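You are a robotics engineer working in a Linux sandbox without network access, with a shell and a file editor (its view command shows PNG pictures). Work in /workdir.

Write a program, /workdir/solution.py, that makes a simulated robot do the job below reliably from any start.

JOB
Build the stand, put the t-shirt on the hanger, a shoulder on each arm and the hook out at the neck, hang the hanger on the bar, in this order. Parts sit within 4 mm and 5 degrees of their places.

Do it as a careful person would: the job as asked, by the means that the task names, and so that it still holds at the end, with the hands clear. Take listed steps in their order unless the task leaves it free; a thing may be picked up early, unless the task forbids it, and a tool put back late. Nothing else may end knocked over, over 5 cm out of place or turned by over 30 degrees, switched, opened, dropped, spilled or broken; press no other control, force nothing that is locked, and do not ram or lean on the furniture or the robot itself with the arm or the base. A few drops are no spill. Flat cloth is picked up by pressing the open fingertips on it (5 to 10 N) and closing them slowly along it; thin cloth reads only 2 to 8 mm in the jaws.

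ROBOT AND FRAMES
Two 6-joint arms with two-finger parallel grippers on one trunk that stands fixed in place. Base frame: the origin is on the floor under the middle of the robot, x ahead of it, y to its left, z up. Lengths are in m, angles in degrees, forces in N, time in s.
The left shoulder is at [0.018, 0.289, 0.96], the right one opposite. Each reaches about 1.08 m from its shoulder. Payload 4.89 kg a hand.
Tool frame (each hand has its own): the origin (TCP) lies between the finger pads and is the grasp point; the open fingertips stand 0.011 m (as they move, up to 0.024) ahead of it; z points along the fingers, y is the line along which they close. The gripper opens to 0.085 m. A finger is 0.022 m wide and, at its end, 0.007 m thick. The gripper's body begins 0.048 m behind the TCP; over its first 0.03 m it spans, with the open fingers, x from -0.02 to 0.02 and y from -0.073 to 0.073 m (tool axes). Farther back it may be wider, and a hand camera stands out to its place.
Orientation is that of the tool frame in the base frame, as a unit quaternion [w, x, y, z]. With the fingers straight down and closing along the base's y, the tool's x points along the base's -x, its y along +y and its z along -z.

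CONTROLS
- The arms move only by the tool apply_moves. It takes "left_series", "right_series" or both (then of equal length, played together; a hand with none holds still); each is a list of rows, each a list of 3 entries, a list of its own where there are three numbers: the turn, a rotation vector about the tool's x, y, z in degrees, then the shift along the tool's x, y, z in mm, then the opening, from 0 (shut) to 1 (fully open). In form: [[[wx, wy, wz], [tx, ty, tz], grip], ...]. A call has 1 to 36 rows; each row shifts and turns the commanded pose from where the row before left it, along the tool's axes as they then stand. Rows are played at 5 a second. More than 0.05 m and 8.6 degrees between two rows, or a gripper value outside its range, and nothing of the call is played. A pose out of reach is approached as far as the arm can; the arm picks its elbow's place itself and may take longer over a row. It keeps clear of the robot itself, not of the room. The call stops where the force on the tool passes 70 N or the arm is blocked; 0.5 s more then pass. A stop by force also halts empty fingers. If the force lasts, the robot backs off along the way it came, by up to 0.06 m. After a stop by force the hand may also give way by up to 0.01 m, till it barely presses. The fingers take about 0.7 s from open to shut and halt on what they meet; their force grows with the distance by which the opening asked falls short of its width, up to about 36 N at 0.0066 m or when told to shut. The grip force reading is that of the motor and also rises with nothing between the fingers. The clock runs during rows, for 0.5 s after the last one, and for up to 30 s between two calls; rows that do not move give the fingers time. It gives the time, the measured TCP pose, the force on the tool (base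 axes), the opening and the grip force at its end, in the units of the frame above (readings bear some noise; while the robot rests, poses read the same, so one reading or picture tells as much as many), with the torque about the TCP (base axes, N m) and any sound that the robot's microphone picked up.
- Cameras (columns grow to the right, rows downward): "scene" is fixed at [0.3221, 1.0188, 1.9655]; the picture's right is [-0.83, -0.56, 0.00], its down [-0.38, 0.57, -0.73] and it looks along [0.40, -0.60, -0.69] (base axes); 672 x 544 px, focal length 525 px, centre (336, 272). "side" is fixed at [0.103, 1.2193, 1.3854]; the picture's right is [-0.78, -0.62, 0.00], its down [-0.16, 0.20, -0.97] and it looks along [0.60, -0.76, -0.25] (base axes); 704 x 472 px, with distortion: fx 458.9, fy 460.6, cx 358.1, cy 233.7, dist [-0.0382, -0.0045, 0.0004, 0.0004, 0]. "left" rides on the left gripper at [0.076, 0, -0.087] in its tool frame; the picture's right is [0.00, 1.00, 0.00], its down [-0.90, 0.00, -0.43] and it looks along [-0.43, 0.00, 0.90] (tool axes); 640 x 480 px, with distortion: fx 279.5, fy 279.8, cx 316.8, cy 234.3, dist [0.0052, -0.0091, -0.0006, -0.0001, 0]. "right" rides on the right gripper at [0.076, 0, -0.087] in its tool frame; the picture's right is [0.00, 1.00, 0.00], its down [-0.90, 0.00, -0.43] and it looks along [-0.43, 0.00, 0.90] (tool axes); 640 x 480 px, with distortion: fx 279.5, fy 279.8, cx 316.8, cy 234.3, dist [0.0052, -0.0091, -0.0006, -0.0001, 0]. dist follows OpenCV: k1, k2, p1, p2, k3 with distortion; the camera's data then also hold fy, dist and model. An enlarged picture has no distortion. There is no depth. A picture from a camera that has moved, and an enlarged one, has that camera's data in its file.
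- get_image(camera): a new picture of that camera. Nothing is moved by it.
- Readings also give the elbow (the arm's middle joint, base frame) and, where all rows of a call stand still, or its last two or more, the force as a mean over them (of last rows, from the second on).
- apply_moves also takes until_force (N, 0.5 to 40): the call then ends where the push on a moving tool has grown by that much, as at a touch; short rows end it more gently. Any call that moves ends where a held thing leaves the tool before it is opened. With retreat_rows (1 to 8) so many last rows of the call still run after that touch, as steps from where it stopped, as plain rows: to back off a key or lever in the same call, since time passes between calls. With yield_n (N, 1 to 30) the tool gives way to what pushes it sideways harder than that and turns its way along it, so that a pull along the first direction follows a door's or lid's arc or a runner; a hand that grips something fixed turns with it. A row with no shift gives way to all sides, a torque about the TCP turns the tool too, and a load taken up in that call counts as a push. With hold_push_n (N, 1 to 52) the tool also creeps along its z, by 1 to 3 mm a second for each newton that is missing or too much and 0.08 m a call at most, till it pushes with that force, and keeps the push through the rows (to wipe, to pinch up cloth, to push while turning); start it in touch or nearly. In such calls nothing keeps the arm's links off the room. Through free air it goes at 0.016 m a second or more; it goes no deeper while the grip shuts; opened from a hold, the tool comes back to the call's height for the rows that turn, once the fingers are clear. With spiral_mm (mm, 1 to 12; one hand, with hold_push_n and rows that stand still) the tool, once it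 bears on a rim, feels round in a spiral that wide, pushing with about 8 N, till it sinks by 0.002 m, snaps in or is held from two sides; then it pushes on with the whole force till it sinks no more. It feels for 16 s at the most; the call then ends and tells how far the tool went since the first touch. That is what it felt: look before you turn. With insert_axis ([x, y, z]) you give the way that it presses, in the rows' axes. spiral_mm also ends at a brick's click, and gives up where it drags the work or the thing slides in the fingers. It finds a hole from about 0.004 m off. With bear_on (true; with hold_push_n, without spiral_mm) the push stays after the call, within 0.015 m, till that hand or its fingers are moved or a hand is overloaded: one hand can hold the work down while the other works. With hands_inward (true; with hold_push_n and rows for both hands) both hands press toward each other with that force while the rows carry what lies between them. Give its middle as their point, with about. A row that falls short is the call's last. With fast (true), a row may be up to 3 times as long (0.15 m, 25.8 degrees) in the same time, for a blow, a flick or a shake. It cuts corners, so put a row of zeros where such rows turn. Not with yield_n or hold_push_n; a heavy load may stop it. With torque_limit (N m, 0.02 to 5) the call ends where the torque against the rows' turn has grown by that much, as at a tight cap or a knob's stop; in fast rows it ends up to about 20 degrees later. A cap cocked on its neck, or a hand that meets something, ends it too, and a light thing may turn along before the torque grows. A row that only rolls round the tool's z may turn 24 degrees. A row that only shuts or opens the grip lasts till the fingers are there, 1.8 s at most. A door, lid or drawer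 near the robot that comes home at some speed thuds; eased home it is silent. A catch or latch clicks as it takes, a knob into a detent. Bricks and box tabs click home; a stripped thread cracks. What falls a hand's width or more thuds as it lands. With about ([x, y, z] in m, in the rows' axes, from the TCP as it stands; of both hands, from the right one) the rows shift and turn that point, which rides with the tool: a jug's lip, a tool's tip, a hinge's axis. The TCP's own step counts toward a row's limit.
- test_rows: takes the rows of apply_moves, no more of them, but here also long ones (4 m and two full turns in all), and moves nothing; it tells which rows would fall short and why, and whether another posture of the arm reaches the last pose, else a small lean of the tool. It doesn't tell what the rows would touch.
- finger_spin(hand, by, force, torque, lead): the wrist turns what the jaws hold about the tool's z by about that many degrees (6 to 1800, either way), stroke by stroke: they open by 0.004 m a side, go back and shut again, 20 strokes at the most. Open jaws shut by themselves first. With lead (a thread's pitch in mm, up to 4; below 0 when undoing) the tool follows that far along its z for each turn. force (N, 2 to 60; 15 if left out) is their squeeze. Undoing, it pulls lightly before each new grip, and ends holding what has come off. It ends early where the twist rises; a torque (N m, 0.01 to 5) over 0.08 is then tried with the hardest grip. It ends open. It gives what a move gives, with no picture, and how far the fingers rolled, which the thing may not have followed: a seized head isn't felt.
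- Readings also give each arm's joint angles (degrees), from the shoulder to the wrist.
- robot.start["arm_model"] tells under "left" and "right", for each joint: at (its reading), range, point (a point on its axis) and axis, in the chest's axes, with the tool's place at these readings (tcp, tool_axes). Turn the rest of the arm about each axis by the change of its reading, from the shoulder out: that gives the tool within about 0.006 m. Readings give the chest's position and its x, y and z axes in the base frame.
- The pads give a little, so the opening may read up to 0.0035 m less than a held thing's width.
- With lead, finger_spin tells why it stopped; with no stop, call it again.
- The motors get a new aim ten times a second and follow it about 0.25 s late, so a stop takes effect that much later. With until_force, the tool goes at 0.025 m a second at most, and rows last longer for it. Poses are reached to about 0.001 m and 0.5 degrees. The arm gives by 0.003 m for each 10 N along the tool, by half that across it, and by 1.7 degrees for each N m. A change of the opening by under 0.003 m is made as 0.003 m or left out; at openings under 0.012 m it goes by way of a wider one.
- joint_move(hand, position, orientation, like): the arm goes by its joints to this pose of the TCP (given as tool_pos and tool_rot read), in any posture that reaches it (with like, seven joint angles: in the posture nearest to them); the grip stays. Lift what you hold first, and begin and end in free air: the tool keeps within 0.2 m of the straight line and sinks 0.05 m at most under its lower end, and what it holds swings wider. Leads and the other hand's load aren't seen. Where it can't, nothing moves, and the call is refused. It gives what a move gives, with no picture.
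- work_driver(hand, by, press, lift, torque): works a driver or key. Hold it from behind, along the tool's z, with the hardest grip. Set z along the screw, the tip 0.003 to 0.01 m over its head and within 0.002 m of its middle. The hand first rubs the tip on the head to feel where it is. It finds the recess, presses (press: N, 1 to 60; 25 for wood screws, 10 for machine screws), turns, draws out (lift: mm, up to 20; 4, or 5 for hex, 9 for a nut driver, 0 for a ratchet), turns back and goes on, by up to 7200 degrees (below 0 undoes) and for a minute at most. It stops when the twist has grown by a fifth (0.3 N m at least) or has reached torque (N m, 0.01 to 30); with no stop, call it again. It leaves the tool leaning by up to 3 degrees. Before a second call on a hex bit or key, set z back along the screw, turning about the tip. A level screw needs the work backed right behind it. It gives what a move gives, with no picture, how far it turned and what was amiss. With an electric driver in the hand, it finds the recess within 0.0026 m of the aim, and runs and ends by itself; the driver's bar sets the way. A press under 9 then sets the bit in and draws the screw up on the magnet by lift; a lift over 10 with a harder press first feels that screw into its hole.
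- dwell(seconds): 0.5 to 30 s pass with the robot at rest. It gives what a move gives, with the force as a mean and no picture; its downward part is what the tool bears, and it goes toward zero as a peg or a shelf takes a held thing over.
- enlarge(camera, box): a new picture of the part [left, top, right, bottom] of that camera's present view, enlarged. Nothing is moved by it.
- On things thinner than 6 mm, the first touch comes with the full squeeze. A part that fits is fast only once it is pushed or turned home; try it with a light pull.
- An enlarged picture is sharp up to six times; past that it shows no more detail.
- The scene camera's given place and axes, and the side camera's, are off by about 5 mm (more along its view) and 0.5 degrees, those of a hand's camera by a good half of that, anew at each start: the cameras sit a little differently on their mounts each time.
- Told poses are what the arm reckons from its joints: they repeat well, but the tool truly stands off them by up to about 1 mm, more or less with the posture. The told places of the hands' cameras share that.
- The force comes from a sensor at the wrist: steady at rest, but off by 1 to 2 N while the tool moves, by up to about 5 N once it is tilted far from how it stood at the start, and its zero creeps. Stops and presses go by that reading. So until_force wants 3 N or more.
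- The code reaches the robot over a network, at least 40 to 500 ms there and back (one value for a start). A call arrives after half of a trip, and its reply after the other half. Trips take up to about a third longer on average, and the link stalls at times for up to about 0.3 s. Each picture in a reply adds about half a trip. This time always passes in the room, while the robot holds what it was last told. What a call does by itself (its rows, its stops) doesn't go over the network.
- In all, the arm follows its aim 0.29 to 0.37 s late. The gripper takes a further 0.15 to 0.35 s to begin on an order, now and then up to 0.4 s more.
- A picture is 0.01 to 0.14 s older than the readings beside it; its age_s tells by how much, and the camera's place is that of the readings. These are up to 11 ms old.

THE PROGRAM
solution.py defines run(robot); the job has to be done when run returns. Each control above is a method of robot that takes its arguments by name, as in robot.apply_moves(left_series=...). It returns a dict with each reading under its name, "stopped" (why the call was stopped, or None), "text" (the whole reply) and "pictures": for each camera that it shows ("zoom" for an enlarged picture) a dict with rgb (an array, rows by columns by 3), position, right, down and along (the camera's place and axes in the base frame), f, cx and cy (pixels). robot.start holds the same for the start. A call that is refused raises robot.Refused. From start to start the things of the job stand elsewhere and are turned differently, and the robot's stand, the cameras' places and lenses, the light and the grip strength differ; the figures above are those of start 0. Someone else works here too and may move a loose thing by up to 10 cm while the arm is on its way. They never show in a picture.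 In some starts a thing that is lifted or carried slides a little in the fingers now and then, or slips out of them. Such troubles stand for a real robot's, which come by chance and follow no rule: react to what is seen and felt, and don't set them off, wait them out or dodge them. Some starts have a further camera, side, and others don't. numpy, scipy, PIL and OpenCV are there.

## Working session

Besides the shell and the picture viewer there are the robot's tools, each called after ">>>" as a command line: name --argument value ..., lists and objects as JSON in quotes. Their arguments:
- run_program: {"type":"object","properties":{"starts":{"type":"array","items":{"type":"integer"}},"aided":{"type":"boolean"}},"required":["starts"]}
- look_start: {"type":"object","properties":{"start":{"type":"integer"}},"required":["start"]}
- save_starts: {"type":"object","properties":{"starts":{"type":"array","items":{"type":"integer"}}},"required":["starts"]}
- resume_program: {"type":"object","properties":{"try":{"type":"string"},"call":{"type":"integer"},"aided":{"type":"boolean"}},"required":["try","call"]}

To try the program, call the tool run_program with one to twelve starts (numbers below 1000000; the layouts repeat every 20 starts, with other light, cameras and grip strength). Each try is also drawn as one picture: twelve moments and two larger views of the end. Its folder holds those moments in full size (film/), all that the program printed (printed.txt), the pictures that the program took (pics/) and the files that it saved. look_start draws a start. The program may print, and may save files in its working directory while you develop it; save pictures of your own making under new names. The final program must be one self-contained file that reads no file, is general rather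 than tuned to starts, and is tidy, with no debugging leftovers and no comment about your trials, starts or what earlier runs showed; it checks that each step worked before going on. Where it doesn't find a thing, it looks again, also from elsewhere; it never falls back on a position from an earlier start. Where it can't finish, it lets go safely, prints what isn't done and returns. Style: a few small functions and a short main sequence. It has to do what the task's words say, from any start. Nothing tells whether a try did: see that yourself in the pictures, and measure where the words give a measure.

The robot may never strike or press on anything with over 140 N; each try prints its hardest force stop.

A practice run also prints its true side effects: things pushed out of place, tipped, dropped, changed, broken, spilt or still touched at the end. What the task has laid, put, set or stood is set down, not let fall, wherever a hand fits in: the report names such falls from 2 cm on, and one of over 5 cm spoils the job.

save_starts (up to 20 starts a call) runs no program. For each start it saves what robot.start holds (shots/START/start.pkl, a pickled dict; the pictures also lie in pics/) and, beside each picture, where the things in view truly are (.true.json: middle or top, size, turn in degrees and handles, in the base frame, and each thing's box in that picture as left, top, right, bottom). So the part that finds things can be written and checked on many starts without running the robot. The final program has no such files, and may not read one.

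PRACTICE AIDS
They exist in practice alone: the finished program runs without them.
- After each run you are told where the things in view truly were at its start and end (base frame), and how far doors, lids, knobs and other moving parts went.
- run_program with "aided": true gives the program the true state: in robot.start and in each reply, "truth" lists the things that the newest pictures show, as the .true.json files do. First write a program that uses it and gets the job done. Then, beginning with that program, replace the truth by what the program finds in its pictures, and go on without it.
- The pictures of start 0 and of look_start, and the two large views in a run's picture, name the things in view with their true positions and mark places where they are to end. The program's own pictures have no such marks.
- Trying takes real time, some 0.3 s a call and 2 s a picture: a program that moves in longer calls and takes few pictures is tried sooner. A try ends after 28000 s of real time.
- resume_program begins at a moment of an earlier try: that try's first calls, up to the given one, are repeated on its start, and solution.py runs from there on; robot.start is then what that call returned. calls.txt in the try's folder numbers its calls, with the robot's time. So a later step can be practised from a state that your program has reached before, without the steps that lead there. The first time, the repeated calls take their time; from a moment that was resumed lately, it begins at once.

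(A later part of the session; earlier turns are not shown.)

```bash
cd /workdir && cat src/e_parts.py src/f_see.py src/g_find.py
```

```text
# ---------------------------------------------------------------- the parts

def rod(a, b, radius):
    """A cylinder; plain numbers stand for heights on the part's own axis."""
    return (a * Z if np.isscalar(a) else np.array(a, float)), (b * Z if np.isscalar(b) else np.array(b, float)), radius


def lying(radius, tilt=90):
    return frame([0, 0, radius], turn(Y, tilt))


# The hanger's wire as (x, z) from the middle of its stem; the hook opens toward x.
HANGER_ARM = [(0, -0.011), (0.048, -0.037), (0.17, -0.087), (0.18, -0.094), (0.183, -0.104), (0.179, -0.115), (0.168, -0.1215)]
HANGER_HOOK = [(0, -0.011), (0, 0.01), (-0.022, 0.042), (-0.0235, 0.054), (-0.018, 0.067), (-0.007, 0.074), (0.005, 0.074),
               (0.016, 0.068), (0.022, 0.056), (0.022, 0.046)]
HANGER_LINES = [[(x, -0.1215) for x in (-0.168, -0.056, 0.056, 0.168)], HANGER_ARM, [(-x, z) for x, z in HANGER_ARM], HANGER_HOOK]

# A part's own frame has its origin in the face that goes on first and z up, as it sits in the stand.
SOLIDS = {
    'tube': [rod(0, 0.335, 0.008)],
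    'joiner': [rod(0, 0.076, 0.0125)],
    'hook': [rod(0, 0.016, 0.0135), rod([0.013, 0, 0.0055], [0.047, 0, 0.0055], 0.0038),
             rod([0.047, 0, 0.0055], [0.061, 0, 0.0215], 0.0038)],
    'head': [rod(0, 0.043, 0.0125), rod(0.043, 0.072, 0.004)],
    'bar': [rod([-0.186, 0, 0.008], [0.186, 0, 0.008], 0.008), rod([-0.2, 0, 0], [-0.2, 0, 0.016], 0.0135),
            rod([0.2, 0, 0], [0.2, 0, 0.016], 0.0135)],
    'knob': [rod(0, 0.015, 0.0104), rod(0.015, 0.024, 0.0119), rod(0.024, 0.028, 0.0095), rod(0.028, 0.0312, 0.0052)],
    'eye': [rod(0, 0.016, 0.0135)],
    'hanger': [rod([a[0], 0, a[1]], [b[0], 0, b[1]], 0.0025) for line in HANGER_LINES for a, b in zip(line, line[1:])],
}
# The edges by which a held part's first end is seen.
ENDS = {
    'tube': [rod(0.03, 0, 0.008)],
    'joiner': [rod(0.03, 0, 0.0125)],
    'hook': [rod(0.016, 0, 0.0135), rod(0, 0.016, 0.0135)],
    'head': [rod(0.02, 0, 0.0125), rod(0.0001, 0, 0.0085), rod(0.045, 0.072, 0.004)],
    'knob': [rod(0.012, 0, 0.0104), rod(0.0001, 0, 0.004)],
}
RESTS = {
    'tube': [lying(0.008)],
    'bar': [np.eye(4)],
    'joiner': [np.eye(4), lying(0.0125)],
    'hook': [frame([0, 0, 0], turn(Y, 2)), frame([0, 0, 0.0135], turn(X, 90)), frame([0, 0, 0.0135], turn(X, -90)),
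             frame([0, 0, 0.018], turn(Y, -8) @ turn(X, 180))],
    'head': [np.eye(4), lying(0.0125)],
    'knob': [lying(0.0104, 85), np.eye(4)],
}
COLOUR = {'joiner': 'black', 'hook': 'pink', 'head': 'white', 'knob': 'pink'}


def placed(T, points):
    return np.asarray(points) @ T[:3, :3].T + T[:3, 3]


def spokes(axis, count):
    u = unit(np.cross(axis, X if abs(unit(axis)[0]) < 0.9 else Y))
    angles = np.linspace(0, 2 * np.pi, count, endpoint=False)[:, None]
    return np.cos(angles) * u + np.sin(angles) * np.cross(unit(axis), u)


def middle_of(kind, T):
    a, b, _ = SOLIDS[kind][0]
    return placed(T, (a + b) / 2)


class Part:
    """A part with its pose: in the base frame where it lies, in the tool frame while it is held."""

    def __init__(self, kind, pose, score=1.0):
        self.kind, self.pose, self.score = kind, pose, score
        self.middle = middle_of(kind, pose)

    def balls(self):
        return carried(self.pose, np.vstack([chain(a, b, r) for a, b, r in SOLIDS[self.kind]]))


# ---------------------------------------------------------------- reading pictures

WOOD = np.array([1.0, 0.637, 0.44], np.float32)
JOINER_TOP = [rod(0.075, 0.076, 0.0125)]  # seen from above, a joiner's wall mirrors the table


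def balanced(pic):
    """The picture with the light's colour and strength taken out, judged by the table's wood."""
    rgb = cv2.GaussianBlur(pic['rgb'].astype(np.float32), (0, 0), 0.7)
    some = rgb[::4, ::4].reshape(-1, 3)
    some = some[(some[:, 0] > 1.35 * some[:, 1]) & (some[:, 1] > 1.25 * some[:, 2]) & (some[:, 0] > 40)]
    return rgb * WOOD / (np.median(some, 0) if len(some) > 200 else 130 * WOOD)


def colours(rgb):
    r, g, b = np.moveaxis(rgb, -1, 0)
    grey, purple = (g > 0.86 * r) & (b > 0.86 * g), (g < 0.86 * r) & (b > 0.96 * g)
    cloth = purple & (g < 0.68 * r) & (r < 0.95)
    black = (r < 0.42) & ~cloth | (r < 0.6) & grey
    return {'table': (b < 0.96 * g) & (g < 0.86 * r) & ~black, 'black': black, 'grey': grey & (g > 0.4),
            'white': grey & (g > 0.72), 'pink': purple & ~cloth & (r > 0.7), 'cloth': cloth,
            'rack': (g > 0.76 * r) & (g < 0.86 * r) & (b < 0.77 * g) & (r > 0.8)}


def sample(image, pixels):
    flat = pixels.reshape(-1, 2).astype(np.float32)
    flat = np.resize(flat, (-(-len(flat) // 1000), 1000, 2))
    values = cv2.remap(image, flat[..., 0], flat[..., 1], cv2.INTER_LINEAR)
    return values.reshape((-1,) + image.shape[2:])[:pixels.size // 2].reshape(pixels.shape[:-1] + image.shape[2:])


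class TopView:
    """Pictures redrawn as a map of a level plane: for each colour, the share of them that show it."""

    def __init__(self, pics, centre, half, pixel):
        self.pixel, self.eye = pixel, pics[0]['position']
        self.corner = np.array(centre) - [half[0], half[1], 0]
        grid = self.point(np.stack(np.meshgrid(np.arange(2 * half[1] / pixel), np.arange(2 * half[0] / pixel)), -1))
        self.seen, sums = 0, {}
        for pic in pics:
            pixels = project(pic, grid)
            clear = sample(pic['clear'], pixels) > 0.99
            self.seen = self.seen + clear
            for name, mask in colours(sample(balanced(pic), pixels)).items():
                sums[name] = sums.get(name, 0) + (mask & clear)
        self.share = {name: (s / np.maximum(self.seen, 1)).astype(np.float32) for name, s in sums.items()}

    def point(self, pixels):
        return self.corner + self.pixel * (np.asarray(pixels)[..., 1:] * X + np.asarray(pixels)[..., :1] * Y)

    def pixels(self, points):
        """Where the first picture's camera sees points on the map."""
        rays_ = points - self.eye
        hits = self.eye + rays_ * (self.corner[2] - self.eye[2]) / rays_[..., 2:]
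        return (hits - self.corner)[..., 1::-1] / self.pixel

    def figure(self, colour, strokes, yaws):
        """For each place, the best match of a flat figure of strokes (from, to, width) and its yaw."""
        reach = int(max(np.linalg.norm(end) for s in strokes for end in s[:2]) / self.pixel + 0.04 / self.pixel)
        best, best_yaw = np.zeros((2,) + self.seen.shape)
        for yaw in yaws:
            inner, gap, outer = np.zeros((3, 2 * reach + 1, 2 * reach + 1), np.float32)
            for a, b, width in strokes:
                ends = np.round((np.array([a, b]) @ turn(Z, yaw)[1::-1, :2].T / self.pixel + reach) * 16).astype(int).tolist()
                for canvas, more in ((inner, 0), (gap, 0.012), (outer, 0.028)):
                    cv2.line(canvas, *ends, 1, max(1, round((width + more) / self.pixel)), shift=4)
            kernel = inner / inner.sum() - (outer - gap) / (outer - gap).sum()
            score = cv2.filter2D(self.share[colour], -1, kernel, borderType=cv2.BORDER_CONSTANT)
            best_yaw[score > best] = yaw
            best = np.maximum(best, score)
        return best, best_yaw

    def peak(self, scores, yaws):
        _, top, _, at = cv2.minMaxLoc(scores)
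        return top, frame(self.point(at), turn(Z, yaws[at[::-1]]))

    def strip(self, colour, T, length, width):
        """A colour's share on a millimetre grid along the x axis of T."""
        grid = np.stack(np.meshgrid(np.arange(-width / 2, width / 2 + 5e-4, 0.001), np.arange(-length / 2, length / 2 + 5e-4, 0.001), 0), -1)
        return sample(self.share[colour], (placed(T, grid[:, :, 0, [1, 0, 2]]) - self.corner)[..., 1::-1] / self.pixel)


def rods(view):
    """The tubes and the bar that a map at the rack's height shows."""
    scores, yaws = view.figure('grey', [((-0.16, 0), (0.16, 0), 0.008)], range(-90, 90, 2))
    places = view.point(np.stack(np.meshgrid(*map(np.arange, scores.shape[::-1])), -1))
    found = []
    while (peak := view.peak(scores, yaws))[0] > 0.72:
        score, T = peak
        local = np.abs((places - T[:3, 3]) @ T[:3, :3])
        scores[(local[..., 0] < 0.3) & (local[..., 1] < 0.025)] = 0
        strip = view.strip('grey', T, 0.6, 0.028)
        runs, _ = ndimage.label(ndimage.uniform_filter1d(strip.sum(1), 7) > 5)
        along = np.flatnonzero(runs == np.bincount(runs[200:400]).argmax())
        slope, side = np.polyfit(along - along.mean(), strip[along] @ np.arange(-14, 15) / (strip[along].sum(1) + 1e-3), 1)
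        T = T @ frame([along.mean() / 1000 - 0.3, side / 1000, 0], turn(Z, np.degrees(slope)))
        if view.strip('rack', T, 0.3, 0.05).mean() < 0.01:
            T[:3, 3] += (T[:3, 3] - view.eye) * (T[2, 3] - TABLE - 0.008) / (view.eye[2] - T[2, 3])
        if 315 < len(along) < 355:
            found.append(Part('tube', T @ frame(-0.1675 * X, turn(Y, 90)), score))
        elif 355 <= len(along) < 440:
            found.append(Part('bar', shifted(T, -0.008 * Z), score))
    return found


def matched(view, blob, corner, solids, T):
    """Shifts a part until its outline has the blob's centre; returns their overlap and the pose."""
    rings = [np.vstack([end + r * spokes(b - a, 14) for end in (a, b)]) for a, b, r in solids]
    middle = (solids[0][0] + solids[0][1]) / 2
    centre = np.array(ndimage.center_of_mass(blob))[::-1]
    T = shifted(T, (view.point(centre + corner) - view.point(view.pixels(placed(T, middle)))) * [1, 1, 0])
    for _ in range(3):
        drawn = np.zeros(blob.shape, np.uint8)
        for ring in rings:
            cv2.fillConvexPoly(drawn, cv2.convexHull(np.round((view.pixels(placed(T, ring)) - corner) * 16).astype(np.int32)), 1, shift=4)
        m = cv2.moments(drawn)
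        if not m['m00']:
            return 0.0, T
        off = (centre - [m['m10'] / m['m00'], m['m01'] / m['m00']]) * view.pixel
        T = shifted(T, np.r_[off[::-1], 0] * (view.eye[2] - placed(T, middle)[2]) / (view.eye[2] - view.corner[2]))
    return (blob & (drawn > 0)).sum() / (blob | (drawn > 0)).sum(), T


def small_parts(view):
    """The small parts that a one-picture map shows."""
    found = []
    for colour in sorted(set(COLOUR.values())):
        grain = np.ones((max(2, round(0.002 / view.pixel)) | 1,) * 2, np.uint8)
        mask = cv2.morphologyEx(view.share[colour], cv2.MORPH_CLOSE, grain) > 0
        labels, _ = ndimage.label(mask)
        for k, box in enumerate(ndimage.find_objects(labels), 1):
            box = tuple(slice(max(s.start - int(0.015 / view.pixel), 0), s.stop + int(0.015 / view.pixel)) for s in box)
            blob = ndimage.binary_fill_holes(labels[box] == k)
            rim = ndimage.binary_dilation(blob, iterations=int(0.005 / view.pixel)) & ~blob
            if not 3e-4 < blob.sum() * view.pixel ** 2 < 4e-3 or view.seen[box][rim].mean() < 0.95 or view.share['table'][box][rim].mean() < 0.4:
                continue

            def attempt(kind, rest, yaw):
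                T = frame(view.point([box[1].start, box[0].start]) * [1, 1, 0] + TABLE * Z, turn(Z, yaw)) @ rest
                shapes = [SOLIDS[kind]] + ([JOINER_TOP] if kind == 'joiner' and rest[2, 2] > 0.9 else [])
                return *max((matched(view, blob, [box[1].start, box[0].start], shape, T) for shape in shapes), key=lambda m: m[0]), kind, rest, yaw

            tries = [attempt(kind, rest, yaw) for kind in COLOUR if COLOUR[kind] == colour for rest in RESTS[kind]
                     for yaw in range(0, 360, 20 if kind == 'hook' or rest[2, 2] < 0.9 else 360)]
            tries = sorted(tries, key=lambda t: -t[0])[:4]
            for step in (7, 3, 1):
                tries = [max([t] + [attempt(*t[2:4], t[4] + s) for s in (-step, step)], key=lambda t: t[0]) for t in tries]
            overlap, T, kind = max(tries, key=lambda t: t[0] + 0.03 * (t[3] is RESTS[t[2]][0]))[:3]
            if overlap > 0.62:
                found.append(Part(kind, T, overlap))
    return found


def outline(eye, T, rims):
    """Points on the edges that cylinders' sides and second ends show to a camera, and the edges' directions there."""
    points, directions = [], []
    for a, b, r in rims:
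        a, b = placed(T, [a, b])
        axis, length = unit(b - a), np.linalg.norm(b - a)
        out = spokes(axis, 36)
        shown = ((out @ (eye - b) > 0) & (length > 0.001) | (axis @ (eye - b) > 0)) & (r > 0.003)
        line = np.linspace(a, b, min(int(length / 0.002), 10))
        side = r * unit(np.cross(axis, eye - a))
        points += [b + r * out[shown], line + side, line - side]
        directions += [np.cross(axis, out[shown]), np.tile(axis, (2 * len(line), 1))]
    return np.vstack(points), np.vstack(directions)


def slopes_of(pic, blur):
    image = cv2.GaussianBlur(np.sqrt(pic['rgb'].astype(np.float32) + 4), (0, 0), blur)
    return np.dstack([cv2.Sobel(image, -1, *d) * blur / 8 for d in ((1, 0), (0, 1))])


def edge_fit(pics, T, solids, shifts, turns=(), trust=0.01):
    """Moves a model within +-shifts and +-turns (rotation vectors) till it lies on the pictures' edges.

    Returns the share of its outline that found an edge, and the pose."""
    ranges = np.array([np.r_[s, 0, 0, 0] for s in shifts] + [np.r_[0, 0, 0, np.radians(t)] for t in turns])
    size = max(np.linalg.norm(p) + r for a, b, r in solids for p in (a, b))
    spans = np.linalg.norm(ranges[:, :3], axis=1) + size * np.linalg.norm(ranges[:, 3:], axis=1)
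    step = next(s for s in np.arange(0.001, 1, 0.0002) if np.prod(2 * (spans // s) + 1) < 5000)
    best, counts = np.zeros(len(ranges)), spans // step
    while step > 0.0001:
        scales = [np.arange(-n, n + 1) * step / span for n, span in zip(counts, spans)]
        tries = best + np.stack(np.meshgrid(*scales), -1).reshape(-1, len(ranges))
        motions = tries @ ranges
        spins = Rotation.from_rotvec(motions[:, 3:]).as_matrix()
        score = 0
        for pic in pics:
            points, directions = outline(pic['position'], T, solids)
            slopes = slopes_of(pic, max(0.6 * step * pic['f'] / np.linalg.norm(T[:3, 3] - pic['position']), 1.2))
            pixels = project(pic, (points - T[:3, 3]) @ spins.transpose(0, 2, 1) + T[:3, 3] + motions[:, None, :3])
            along = project(pic, points + 0.001 * directions) - project(pic, points)
            along /= np.linalg.norm(along, axis=1, keepdims=True)
            across = np.linalg.norm(sample(slopes[..., :3].copy(), pixels) * along[:, 1:] - sample(slopes[..., 3:].copy(), pixels) * along[:, :1], axis=-1)
            score = score + (across / (across + 0.3)).mean(1) / len(pics)
        k = np.argmax(score - trust * (tries ** 2).sum(1))
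        best, step, counts = tries[k], step / 2, np.full(len(ranges), 2 if len(ranges) < 5 else 1)
    return score[k], frame(T[:3, 3] + motions[k, :3], spins[k] @ T[:3, :3])


# ---------------------------------------------------------------- finding things

SOCKET_TOP, RACK_HEIGHT, HANGER_HEIGHT = 0.782, 0.746, 0.7425
LONG = ('tube', 'bar')
BASE_FIGURE = [((-0.2, 0), (0.2, 0), 0.036), ((-0.2, -0.11), (-0.2, 0.11), 0.036), ((0.2, -0.11), (0.2, 0.11), 0.036)]
SOCKET = [rod(0, 0.0001, 0.00845), rod(-0.03, 0, 0.0145)]


def look_at(rig, hand, target, size, views, also=()):
    """Goes to the first of the views (arguments of `sighting`) that is reached and unobstructed; takes a picture."""
    room = Room(rig, hand, gap=None if rig.held[hand] else SPAN)
    blockers = np.vstack([room.arm, room.things])

    def rate(T):
        if slack(joints_for(hand, T)) < 0:
            return 0
        eye = placed(T, LENS)
        lines = [chain(eye, p + 0.06 * unit(eye - p), 0.003) for p in (target, *also)]
        return min(room.ease(T), distances(np.vstack(lines), blockers).min() / 0.01)

    T = choose((sighting(target, *view) for view in views), rate, f'the {hand} camera has no view of {target.round(2)}')
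    travel(rig, hand, T, None if rig.held[hand] else 1)
    return zoom_on(rig, hand, target, size)


def from_above(hand, target, distance):
    return [(distance, outward(hand, target) + yaw, lean, 0, off)
            for lean, off in ((0, 5), (12, 5), (25, 10), (38, 10), (50, 15)) for yaw in (0, 30, -30, 60, -60)]


def overview(rig, shift):
    pics = []
    for hand in HANDS:
        for y in (0.12, 0.42):
            travel(rig, hand, tool(np.array([0.66, SIDE[hand] * y, 1.1]) + shift), None if rig.held[hand] else 1)
            pics.append(rig.picture(hand))
        park(rig, hand)
    return pics


def distinct(parts):
    kept = []
    for part in sorted(parts, key=lambda p: -p.score):
        if all(np.linalg.norm(part.middle - other.middle) > 0.03 for other in kept):
            kept.append(part)
    return kept


def raise_post(rig, hand, top):
    foot = rig.sockets[hand]
    rig.fixed[hand] = chain([*foot[:2], TABLE], [*foot[:2], top], 0.016 + 0.02 * (top - SOCKET_TOP))


def note_base(rig, view):
    score, T = view.peak(*view.figure('white', BASE_FIGURE, range(20, 162, 2)))
    if score < 0.45:
        raise Failed('the base is not in sight')
    rig.fixed['base'] = carried(T, np.vstack([chain([*a, -0.012], [*b, -0.012], 0.017) for a, b, _ in BASE_FIGURE]))
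    for hand in HANDS:
        socket = placed(T, [0.2 * SIDE[hand], 0, SOCKET_TOP - T[2, 3]])
        if hand not in rig.sockets or np.linalg.norm(socket - rig.sockets[hand]) > 0.015:
            rig.sockets[hand] = socket
        raise_post(rig, hand, rig.fixed[hand][-1, 2] if hand in rig.fixed else SOCKET_TOP)


def note_hanger(rig, view):
    strokes = [((a[0], -a[2] - 0.03), (b[0], -b[2] - 0.03), 0.004) for a, b, _ in SOLIDS['hanger']]
    score, T = view.peak(*view.figure('pink', strokes, range(0, 360, 3)))
    if score > 0.12:
        rig.loose.append(Part('hanger', T @ frame(-0.03 * Y, turn(X, 90)), score))


def survey(rig, attempt=0):
    """Looks over the table, from elsewhere at each attempt, and notes what lies where."""
    pics = overview(rig, ([0, 0, 0], [-0.08, -0.1, 0.03], [0.02, 0.1, -0.03])[attempt % 3])
    view = TopView(pics, [0.8, 0, 0.732], (0.45, 0.9), 0.003)
    note_base(rig, view)
    heap = view.point(9 * np.argwhere(ndimage.minimum_filter(view.share['cloth'], 21)[::9, ::9] > 0.6)[:, ::-1])
    rig.fixed['shirt'] = np.column_stack([heap, np.full(len(heap), 0.04)])
    small = [part for pic in pics for part in small_parts(TopView([pic], [*pic['position'][:2], 0.735] + 0.1 * X, (0.3, 0.36), 0.0012))]
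    long = [part for pic in pics for part in rods(TopView([pic], [*pic['position'][:2], RACK_HEIGHT] + 0.2 * X, (0.45, 0.45), 0.003))]
    rig.loose = distinct(small + long)
    note_hanger(rig, TopView(pics, [0.9, 0, HANGER_HEIGHT], (0.4, 0.9), 0.003))
    behind = max([rig.sockets['right'][0] + 0.13] + [part.balls()[:, 0].max() for part in long])
    rig.fixed['sheet'] = np.vstack([chain([behind + x, -0.8, z], [behind + x, 0, z], 0.06, 17) for x, z in ((0.085, 0.77), (0.13, 0.86), (0.18, 0.95))])


def inspect(rig, hand, part):
    """Looks at a loose part from close by and notes what lies there now; returns the parts of its kind."""
    spot = part.middle
    if part.kind in LONG:
        yaw = wrap(yaw_of(part.pose[:3, 2 if part.kind == 'tube' else 0]), 180)
        views = [(0.36, yaw, lean, roll, 12) for lean in (0, 10, 20, 30) for roll in (90, -90)]
        found = rods(TopView([look_at(rig, hand, spot, 0.9, views)], [*spot[:2], RACK_HEIGHT], (0.33, 0.33), 0.002))
    else:
        pic = look_at(rig, hand, spot, 0.18, from_above(hand, spot, 0.22))
        found = [p for p in small_parts(TopView([pic], [*spot[:2], 0.735], (0.1, 0.1), 0.0005)) if p.score > 0.66]
        found = [Part(p.kind, edge_fit([pic], p.pose, [rod(0.06, 0.076, 0.0125)], [0.012 * X, 0.012 * Y])[1], p.score)
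                 if p.kind == 'joiner' and p.pose[2, 2] > 0.9 else p for p in found]
    rig.loose = found + [p for p in rig.loose if p is not part and
                         all(np.linalg.norm(p.middle - q.middle) > (0.09 if p.kind in LONG and q.kind in LONG else 0.04) for q in found)]
    return [p for p in found if p.kind == part.kind]


def calibrate(rig, hand):
    """Finds how the hand's camera sits on its mount, from several views of its socket."""
    socket, pics = rig.sockets[hand], []
    for distance, lean, roll, off in ((0.2, 15, 70, 5), (0.2, 15, -70, 5), (0.26, 5, 140 * SIDE[hand], 20), (0.25, 30, 0, 30), (0.2, 45, 0, 5)):
        views = [(distance, outward(hand, socket) + yaw, lean + more, roll, off) for more in (0, 12, 24) for yaw in (0, 25, -25)]
        pics.append(look_at(rig, hand, socket, 0.09, views))
    pixels = [project(pic, edge_fit([pic], frame(socket), SOCKET, [0.018 * X, 0.018 * Y])[1][:3, 3]) for pic in pics]

    def errors(x):
        misses = [on_level(remounted(pic, x), pixel, SOCKET_TOP)[:2] - x[6:] for pic, pixel in zip(pics, pixels)]
        return np.r_[np.ravel(misses) / 0.0003, x[:3] / 0.003, x[3:6] / 0.005]

    fit = optimize.least_squares(errors, np.r_[np.zeros(6), socket[:2]], x_scale=0.003)
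    if fit.cost > 30:
        raise Failed(f'the views of the {hand} socket disagree')
    rig.mounts[hand], rig.sockets[hand] = rig.mounts[hand] + fit.x[:6], np.r_[fit.x[6:], SOCKET_TOP]
```

```bash
cd /workdir && cat src/h_hold.py exp/dev.py exp/as2.py dev/fake.py dev/patch.py
```

```text
# ---------------------------------------------------------------- picking, passing and setting down

WIDTH = {'tube': 0.016, 'joiner': 0.025, 'hook': 0.027, 'head': 0.025, 'bar': 0.016, 'knob': 0.025, 'hanger': 0.005}
ROUND = ('tube', 'joiner', 'head', 'knob')
MEETING_PLACE = np.array([0.66, 0, 1.12])


def grip(point, yaw, lean, roll=0, short=0.004):
    """A tool pose in a part's frame, with the pads' middle a little short of a point."""
    G = tool(point, yaw, lean, roll)
    return shifted(G, -short * G[:3, 2])


def side_grips(kind, hand):
    """Grips from the side, as they are needed high on a post."""
    if kind == 'tube':
        return [grip(s * Z, 0, lean, roll) for lean, roll in ((60, 0), (75, 0), (90, 0), (75, 180), (90, 180))
                for s in (0.125, 0.145, 0.11, 0.165, 0.185, 0.205, 0.225)]
    if kind == 'hook':
        return [grip([0.033, 0, 0.0055], -SIDE[hand] * yaw, 90, -90 * SIDE[hand]) for yaw in (90, 100, 80)]
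    if kind == 'bar':
        return [grip([0.16 * SIDE[hand], 0, 0.008], -90, 90, 90 * SIDE[hand])]
    return [grip({'joiner': 0.055, 'head': 0.015, 'knob': 0.016}[kind] * Z, 0, lean) for lean in (90, 105, 75)]


def top_grips(kind):
    if kind == 'hook':
        return [grip(0.008 * Z, yaw, lean) for yaw, lean in ((0, 20), (180, -20), (0, 0), (180, 0), (0, 35))]
    if kind == 'bar':
        return [grip([x, 0, 0.008], yaw, lean) for x in (0, 0.04, -0.04) for lean in (0, 20) for yaw in (0, 180)]
    return [grip({'joiner': 0.057, 'head': 0.045, 'knob': 0.02}[kind] * Z, 0, lean)
            for lean in {'tube': (), 'joiner': (40, 50), 'head': (15, 30), 'knob': (45,)}[kind]]


def likenesses(part, hand):
    """The poses in which a part looks the same."""
    poses = [part.pose]
    if part.kind in ('tube', 'joiner'):
        poses.append(part.pose @ frame(SOLIDS[part.kind][0][1], turn(Y, 180) @ turn(Z, 180)))
    if part.kind == 'bar':
        poses.append(part.pose @ frame(0 * Z, turn(Z, 180)))
    if part.kind in ROUND and abs(part.pose[2, 2]) > 0.9:
        foot = min(poses, key=lambda T: T[2, 3])[:3, 3]
        poses = [frame(foot, turn(Z, outward(hand, foot) + yaw)) for yaw in (0, 15, -15, 30, -30, 50, -50, 70, -70, 90, -90)]
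    return poses


def above_table(T):
    """A tool pose drawn back along the fingers till their tips clear the table."""
    lack = TABLE + 0.0005 - (T[2, 3] + 0.024 * T[2, 2] - 0.011 * abs(T[2, 0]))
    return shifted(T, max(lack, 0) * T[:3, 2] / T[2, 2])


def opening_for(kind):
    return (WIDTH[kind] + (0.014 if kind in LONG else 0.022)) / SPAN


def holds(rig, hand):
    """Whether the part is still in the hand; forgets it if not."""
    if rig.held[hand] and rig.gap(hand) < 0.003:
        rig.held[hand] = None
    return bool(rig.held[hand])


def let_go(rig, hand, away):
    rig.jaws(hand, min(1, (rig.gap(hand) + 0.02) / SPAN), 2)
    rig.held[hand] = None
    rig.go(hand, shifted(rig.pose(hand), away), step=0.025)


def close_on(rig, hand, kind, T):
    """Shuts the jaws on a part that stands at T."""
    if not 0.003 < rig.jaws(hand, 0, 1) < WIDTH[kind] + 0.004:
        let_go(rig, hand, -0.07 * rig.pose(hand)[:3, 2])
        raise Failed(f'the {hand} hand missed the {kind}')
    if kind in ROUND:
        T = T @ frame(0 * Z, turn(Z, yaw_of(rig.pose(hand)[:3, 2] @ T[:3, :3])))
    rig.held[hand] = Part(kind, np.linalg.inv(rig.pose(hand)) @ T)


def pickups(rig, part, hand):
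    """(ease, part pose, grip) of the ways in which a hand can take a part where it lies."""
    room = Room(rig, hand, gap=opening_for(part.kind) * SPAN, beside=NOTHING, without=[part, 'shirt'])
    for G, P in product(side_grips(part.kind, hand) + top_grips(part.kind), likenesses(part, hand)):
        T = P @ G
        if T[2, 2] < -0.6 and abs(T[2, 1]) < 0.1:
            T = above_table(T)
            if (ease := room.ease(T, shifted(T, 0.08 * Z))) > 0:
                yield ease, P, np.linalg.inv(P) @ T


def pick(rig, hand, part, P, G):
    travel(rig, hand, shifted(P @ G, 0.08 * Z), opening_for(part.kind))
    if rig.go(hand, P @ G, step=0.005, options=dict(until_force=6)) and rig.pose(hand)[2, 3] > (P @ G)[2, 3] + 0.004:
        rig.go(hand, shifted(P @ G, 0.08 * Z))
        raise Failed(f'something is in the way to the {part.kind}')
    close_on(rig, hand, part.kind, P)
    rig.loose.remove(part)
    if rig.go(hand, shifted(P @ G, 0.09 * Z), step=0.02) or not holds(rig, hand):
        raise Failed(f'the {part.kind} slipped')


def meetings(rig, giver, kind, G, wanted):
    """(ease, giver's pose, taker's pose) of the ways to pass a part held by grip G to one of the wanted grips."""
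    taker = OTHER[giver]
    for G2, b, a in product(wanted, (35, 20, 50, 0), (35, 50, 20, 65) if kind in ROUND else (None,)):
        if kind == 'tube' and abs(G2[2, 3] - G[2, 3]) < 0.05:
            continue
        spin = -SIDE[taker] * b - yaw_of(G2[:3, 2])
        place = MEETING_PLACE - G2[2, 3] * Z
        giving = frame(place, turn(Z, spin if a is None else -SIDE[giver] * a)) @ G
        taking = frame(place, turn(Z, spin)) @ G2
        if slack(q := joints_for(giver, giving)) > 8:
            room = Room(rig, taker, gap=0.04, beside=arm_balls(giver, q, WIDTH[kind], NOTHING))
            if (ease := room.ease(taking, shifted(taking, -0.07 * taking[:3, 2]))) > 0:
                yield ease, giving, taking


def take_over(rig, taker, T):
    """The taker grips, at the pose T, the part that the other hand holds."""
    part = rig.held[OTHER[taker]]
    travel(rig, taker, shifted(T, -0.07 * T[:3, 2]), 0.45)
    if not holds(rig, OTHER[taker]) or rig.go(taker, T, step=0.005, options=dict(until_force=8)):
        rig.go(taker, shifted(T, -0.07 * T[:3, 2]))
        raise Failed(f'the {part.kind} is not where the {taker} hand reached for it')
    close_on(rig, taker, part.kind, rig.pose(OTHER[taker]) @ part.pose)


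def hand_over(rig, giver, giving, taking):
    park(rig, OTHER[giver])
    travel(rig, giver, giving)
    take_over(rig, OTHER[giver], taking)
    let_go(rig, giver, -0.08 * giving[:3, 2])
    park(rig, giver)


def set_down(rig, hand):
    """Puts the held part on a free spot of the table that both hands reach."""
    kind, G = rig.held[hand].kind, np.linalg.inv(rig.held[hand].pose)
    park(rig, OTHER[hand])
    room = Room(rig, hand, gap=0.05, load=NOTHING)
    ahead = (rig.sockets['left'][0] + rig.sockets['right'][0]) / 2

    def rate(P):
        return min(room.ease(above_table(P @ G), shifted(P @ G, 0.08 * Z)), distances(Part(kind, P).balls(), room.things).min() / 0.06)

    spots = product(RESTS[kind], (0, 0.06, -0.06, 0.12, -0.12, 0.2, -0.2), (0.22, 0.17, 0.26), (0, 30, -30, 60, -60, 90, -90, 135, -135, 180))
    poses = (frame([ahead - back, y, TABLE], turn(Z, outward(hand, [ahead - back, y, 0]) + yaw)) @ rest for rest, y, back, yaw in spots)
    P = choose((shifted(P, (P[:3, 3] - middle_of(kind, P)) * [1, 1, 0]) for P in poses if (P @ G)[2, 2] < -0.5), rate, f'no room to set the {kind} down')
    travel(rig, hand, shifted(P @ G, 0.08 * Z))
    rig.go(hand, shifted(P @ G, 0.02 * Z), step=0.02)
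    rig.go(hand, shifted(P @ G, -0.01 * Z), step=0.002, options=dict(until_force=4))
    let_go(rig, hand, 0.09 * Z)
    rig.loose.append(Part(kind, P))


import time, json
np.set_printoptions(precision=4, suppress=True, linewidth=200)
def truth(rig,name): return [t for t in rig.now.get('truth',[]) if t['name']==name]
def note(rig,m):
    with open('log.txt','a') as f: f.write(f"[{time.strftime('%H:%M:%S')} t={rig.now['clock']}] {m}\n")
def keep(rig,name,pic):
    cv2.imwrite(name+'.png',np.ascontiguousarray(pic['rgb'][...,::-1]))
    d={k:(np.asarray(v).tolist() if not isinstance(v,str) else v) for k,v in pic.items() if k!='rgb'}
    d['tools']=[rig.pose(h).tolist() for h in HANDS]; d['truth']=rig.now.get('truth')
    json.dump(d,open(name+'.json','w'))
def layout(rig):
    b=[t for t in rig.robot.start['truth'] if t['name']=='rail base'][0]['centre']
    L=[(.857,.092),(.846,-.191),(.882,-.073),(.856,.036),(.903,.053),(.908,-.017),(.947,-.068),(.906,-.087),(.899,-.039),(.915,-.058),(.913,-.038),(.901,-.022),(.888,.003),(.927,-.067),(.897,.083),(.926,-.033),(.915,.01),(.91,-.022),(.916,-.052),(.939,-.061)]
    return int(np.argmin(np.linalg.norm(np.array(L)-b[:2],axis=1)))
EDGE=[.464,.468,.568,.528,.52,.524,.568,.552,.528,.572,.508,.528,.536,.56,.524,.524,.512,.524,.512,.57]
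def looking(target, distance, yaw, lean, roll=0, up=0):
    """tool pose whose camera has the target `up` degrees above its axis"""
    T=tool([0,0,0],yaw,lean,roll); a=np.radians(25.5+up)
    T[:3,3]=np.array(target)-T[:3,:3]@(LENS+distance*np.array([-np.sin(a),0,np.cos(a)]))
    return T
NAMES={'joiner':'tube joiner','hook':'side hook','head':'post head','knob':'end knob','tube':'steel tube','bar':'top bar','eye':'top bar','hanger':'hanger'}
MID={'joiner':[0,0,.038],'hook':[.025,0,.0115],'head':[0,0,.036],'knob':[0,0,.016],'tube':[0,0,.1675],'bar':[0,0,.008],'eye':[.2,0,.008],'hanger':[0,0,-.024]}
import pickle
COUNT=[0]
def nearest(rig,kind,T):
    c=placed(T,MID[kind]); ts=truth(rig,NAMES[kind])
    if not ts: return 'unseen'
    t=min(ts,key=lambda t:np.linalg.norm(c-t['centre'])); return f"{np.round((c-t['centre'])*1000).astype(int).tolist()} yaw {t['yaw']} tilt {t['tilt']}"
RIG=[]
_ef=edge_fit
def edge_fit(pics,T,solids,shifts,turns=(),trust=0.01):
    s,R=_ef(pics,T,solids,shifts,turns,trust); rig=RIG[0]; COUNT[0]+=1
    if solids is not SOCKET or len(pics)>1:
        pickle.dump(dict(pics=[{**{k:v for k,v in p.items() if k not in('rgb','clear')},'png':cv2.imencode('.png',p['rgb'])[1]} for p in pics],T=T,solids=solids,shifts=shifts,turns=turns,R=R,score=s,truth=rig.now.get('truth'),
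            tools=[rig.pose(h) for h in HANDS],held={h:p and (p.kind,p.pose) for h,p in rig.held.items()}),open(f'fit{COUNT[0]:03d}.pkl','wb'))
        note(rig,f'fit{COUNT[0]} n{len(pics)} {s:.2f} d {np.round((R-T)[:3,3]*1000,1)} {angle_between(R,T):.1f}deg')
    return s,R
_cg=correct_grip
def correct_grip(rig,hand,pics):
    p=rig.held[hand]; a=nearest(rig,p.kind,rig.pose(hand)@p.pose); _cg(rig,hand,pics); q=rig.held[hand]
    note(rig,f'grip {p.kind} before {a} after {nearest(rig,p.kind,rig.pose(hand)@q.pose)}')
    if np.linalg.norm(p.pose[:3,3]-q.pose[:3,3])>0.7 and 'truth' in rig.now:
        c=[min([np.linalg.norm(placed(rig.pose(hand)@x.pose,MID[x.kind])-t['centre']) for t in truth(rig,NAMES[p.kind])]+[1]) for x in (p,q)]
        if c[0]<c[1]: rig.held[hand]=p; note(rig,'OVERRIDE grip')
def true_top(rig,hand,z):
    pts=[t['centre'] for t in rig.now['truth'] if t['name'] in('steel tube','tube joiner','post head') and np.linalg.norm(np.array(t['centre'][:2])-rig.sockets[hand][:2])<0.04 and 0.85<t['centre'][2]<z and t['tilt']<8]
    if not pts: return on_post(rig,hand,z)
    c=np.array(max(pts,key=lambda p:p[2])); f=on_post(rig,hand,0.755 if z<1.2 else 0.9); return f+(c-f)*(z-f[2])/(c[2]-f[2])
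_fm=find_mouth
def find_mouth(rig,hand,joint,pics):
    try: m=_fm(rig,hand,joint,pics)
    except Failed:
        if 'truth' not in rig.now: raise
        m=np.zeros(3)
    if 'truth' not in rig.now: return m
    rig.picture('scene'); t=true_top(rig,hand,joint.mouth); note(rig,f'mouth {hand} {joint.kind} vs truth {np.round((m-t)*1000,1)}')
    if np.linalg.norm(m-t)>0.7: note(rig,'OVERRIDE mouth'); return t
    return m
_pk=pick
def pick(rig,hand,part,P,G):
    note(rig,f'pick {hand} {part.kind} {part.score:.2f} err {nearest(rig,part.kind,part.pose)} myyaw {yaw_of(part.pose[:3,2 if part.kind=="knob" else 0]):.0f}'); _pk(rig,hand,part,P,G); note(rig,f'gap {rig.gap(hand)}')
_fi=feel_in
def feel_in(place,depth=0.01):
    rig=RIG[0]; hs=[]
    def pl(o,**how):
        h=place(o,**how)
        if 'options' in how: hs.append(round(h*1000,1))
        return h
    try: return _fi(pl,depth)
    finally: note(rig,f'pecks {hs}')
_sh=slide_home
def slide_home(place,way):
    r=_sh(place,way); rig=RIG[0]; note(rig,f"home {r*1000:.1f} F {rig.force('left')} {rig.force('right')}"); return r
_po=press_on
def press_on(rig,hand,goal):
    z=rig.pose(hand)[2,3]; f=rig.force(hand); r=_po(rig,hand,goal); note(rig,f"press {r} went {(z-rig.pose(hand)[2,3])*1000:.1f} F {rig.force(hand)-f}"); return r
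_mo=mount
def mount(rig,hand,joint):
    _mo(rig,hand,joint); rig.picture('scene'); note(rig,f'== {hand} {joint.kind} '+nearest(rig,joint.kind,frame(on_post(rig,hand,joint.seat),turn(Z,90*SIDE[hand]))))
_ca=calibrate
def calibrate(rig,hand):
    _ca(rig,hand); b=truth(rig,'rail base'); note(rig,f"cal {rig.mounts[hand][:3]*1000} {b and (rig.sockets[hand]-b[0]['centre']+SIDE[hand]*0.2*heading(b[0]['yaw']))[:2]*1000}")
def print(*a): note(RIG[0],'!! '+' '.join(map(str,a)))
def run(robot):
    rig=Rig(robot); RIG.append(rig)
    call=rig.call
    def logged(name,**a):
        r=call(name,**a)
        if r.get('stopped') and 'until_force' not in a or 'heard' in r.get('text','') : note(rig,f"   stop {r.get('stopped')} {[l for l in r['text'].splitlines() if 'heard' in l]}")
        return r
    rig.call=logged
    try: build_stand(rig)
    except Failed as e: print('GAVE UP',e)
    for h in HANDS: park(rig,h)
    rig.picture('scene'); note(rig,'end '+' '.join(f"{t['name'].split()[-1]}{t['centre']}{t['tilt']}" for t in rig.now.get('truth',[]) if t['centre'][2]>1.3))
"""kinematic dry run of solution.py: python3 dev/fake.py START"""
import sys,pickle,json,glob,numpy as np,os,time
src=open('/workdir/solution.py').read(); G={}; exec(compile(src,'solution.py','exec'),G)
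from scipy.spatial.transform import Rotation
os.makedirs('/tmp/fk',exist_ok=True); os.chdir('/tmp/fk')
if os.path.exists('log.txt'): os.remove('log.txt')
G['keep']=lambda *a: None
if os.path.exists('/workdir/dev/patch.py'): exec(open('/workdir/dev/patch.py').read(),G)
class Fake:
    class Refused(Exception): pass
    def __init__(s,n):
        s.n=n
        s.start=pickle.load(open(f'/workdir/shots/{n}/start.pkl','rb'))
        th={}
        for f in glob.glob(f'/workdir/shots/{n}/pics/*.true.json'):
            for x in json.load(open(f))['things']: th[(x['name'],tuple(x['centre']))]=x
        s.start['truth']=list(th.values()); s.now=dict(s.start); s.now['text']=''
        for t in s.start['truth']:
            if t['name']=='t-shirt': t['neck']=[0.627,0.178,1.085]
        s.T={h:G['Rig'](s).pose(h) for h in ('left','right')}; s.calls=0; s.width={'left':0.002,'right':0.002}
    def apply_moves(s,**a):
        s.calls+=1
        for h in s.T:
            for w,t,g in a.get(h+'_series',[]):
                assert np.linalg.norm(w)<8.6*(3 if a.get('fast') else 1)+1e-6 and np.linalg.norm(t)<50*(3 if a.get('fast') else 1)+1e-6
                s.T[h]=s.T[h]@G['frame'](np.array(t)/1000,Rotation.from_rotvec(np.radians(w)).as_matrix())
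                s.now[h+'_finger_gap']=max(s.width[h],g*0.085)
            if a.get(h+'_series') and a.get('insert_axis'): s.T[h]=s.T[h]@G['frame'](np.array(a['insert_axis'])*G.get('SINK',0.013))
            q=G['joints_for'](h,s.T[h])
            if G['slack'](q)<0: sys.stderr.write(f'{s.n} {h} t={s.now["clock"]} bad {q}\n')
            x,y,z,w=Rotation.from_matrix(s.T[h][:3,:3]).as_quat()
            s.now[h+'_tool_rot']=[w,x,y,z]; s.now[h+'_tool_pos']=list(s.T[h][:3,3])
            if q is not None: s.now[h+'_joint angles']=list(np.insert(q,2,0))
        s.now['clock']=round(s.now['clock']+0.7+0.2*max(len(a.get(h+'_series',[])) for h in s.T),1)
        return dict(s.now)
    def dwell(s,seconds): s.now['clock']+=seconds; return dict(s.now)
    def get_image(s,camera): return dict(s.now,pictures=s.start['pictures'])
    def enlarge(s,camera,box): return dict(s.now,pictures={'zoom':s.start['pictures'][camera]})
np.set_printoptions(precision=3,suppress=True,linewidth=200)
for n in sys.argv[1:]:
    import io,contextlib,traceback
    buf=io.StringIO(); r=Fake(int(n)); t0=time.time()
    try:
        with contextlib.redirect_stdout(buf): G['run'](r)
        print(n,'ok',r.now['clock'],'calls',r.calls,'cpu',round(time.time()-t0),buf.getvalue()[-600:])
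    except Exception as e:
        print(n,buf.getvalue()[-600:]); tb=traceback.extract_tb(e.__traceback__); print(" > ".join(f"{f.name}:{f.lineno}" for f in tb[1:]), repr(e)[:200])
NAMES={'joiner':'tube joiner','hook':'side hook','head':'post head','knob':'end knob','tube':'steel tube','bar':'top bar','eye':'top bar','hanger':'hanger'}
def true_parts(th):
    out=[]
    for kind,name in list(NAMES.items())[:6]:
        for t in th:
            if t['name']!=name: continue
            c=np.array(t['centre']); y=t['yaw']
            if kind=='tube': T=frame(c,turn(Z,wrap(y+90,180)))@frame(-0.1675*X,turn(Y,90))
            elif kind=='bar': T=frame(c-0.008*Z,turn(Z,y))
            elif kind=='hook': T=frame([*(c-0.025*heading(y))[:2],TABLE],turn(Z,y))@RESTS[kind][0]
            elif kind=='knob': T=frame([*(c+0.016*heading(y))[:2],TABLE],turn(Z,y+180))@RESTS[kind][0]
            else: T=frame([*c[:2],TABLE])
            out.append(Part(kind,T))
    return out
class _V:
    def __init__(s,*a): s.share={'cloth':np.zeros((9,9))}
    def figure(s,*a): return 0,0
    def peak(s,*a):
        b=[t for t in TH if t['name']=='rail base'][0]; return 1,frame([*b['centre'][:2],0.732],turn(Z,b['yaw']+180))
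    def point(s,p): c=[t for t in TH if t['name']=='t-shirt'][0]['centre']; return np.array([[c[0]+a,c[1]+b,0.732] for a in (-.05,0,.05) for b in (-.06,0,.06)])
TopView=_V
_survey=survey; _inspect=inspect
def survey(rig,attempt=0):
    global TH,small_parts,rods
    TH=rig.robot.start['truth']; parts=rig.loose or true_parts(TH)
    small_parts=lambda v:[p for p in rig.loose or parts if p.kind not in LONG]; rods=lambda v:[p for p in rig.loose or parts if p.kind in LONG]
    _survey(rig,attempt)
def edge_fit(pics,T,*a,**k): return 1,T
class _F: cost=0
def _ls(f,x,**a): r=_F(); r.x=x; return r
class optimize: least_squares=staticmethod(_ls)
def clear_of(*a): return None
_co=close_on
def close_on(rig,hand,kind,T):
    rig.robot.width[hand]=0.0075 if kind=='hook' and abs(rig.pose(hand)[2,2])<0.5 else WIDTH[kind]
    _co(rig,hand,kind,T)
    G=np.linalg.inv(rig.held[hand].pose); print(f'{kind[:2]}{hand[0].upper()}{G[2,3]*1000:.0f}/{np.degrees(np.arccos(np.clip(-G[2,2],-1,1))):.0f}'+('r' if G[2,0]>0.5 else ''),end=' ')
_sd=set_down
def set_down(rig,hand): print('RELAY',end=' '); _sd(rig,hand)
def press_home(*a): return True

def note_hanger(rig,view): pass
if 'tell' in globals():
    import builtins; print=builtins.print
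    def tell(rig,m):
        print(m,[round(slack(rig.joints(h))) for h in HANDS],end=' ')
        r=Room(rig,'right',load=NOTHING); c=r.clearances(rig.joints('right')).min(1)
        if c.min()<0.01: print('CLOSE',c.round(3),end=' ')
    def note(rig,m):
        if '!!' in m: print(m)
    def shirt(rig): return {'neck':np.array([0.58,0.12,1.42])+0.064*heading(-50)-0.316*Z}
    def keep(*a): pass
    _force=Rig.force
    Rig.force=lambda s,h: np.array([0,max(0,np.linalg.norm(s.pose('left')[:3,3]-s.pose('right')[:3,3])-0.42)*200,0])
```

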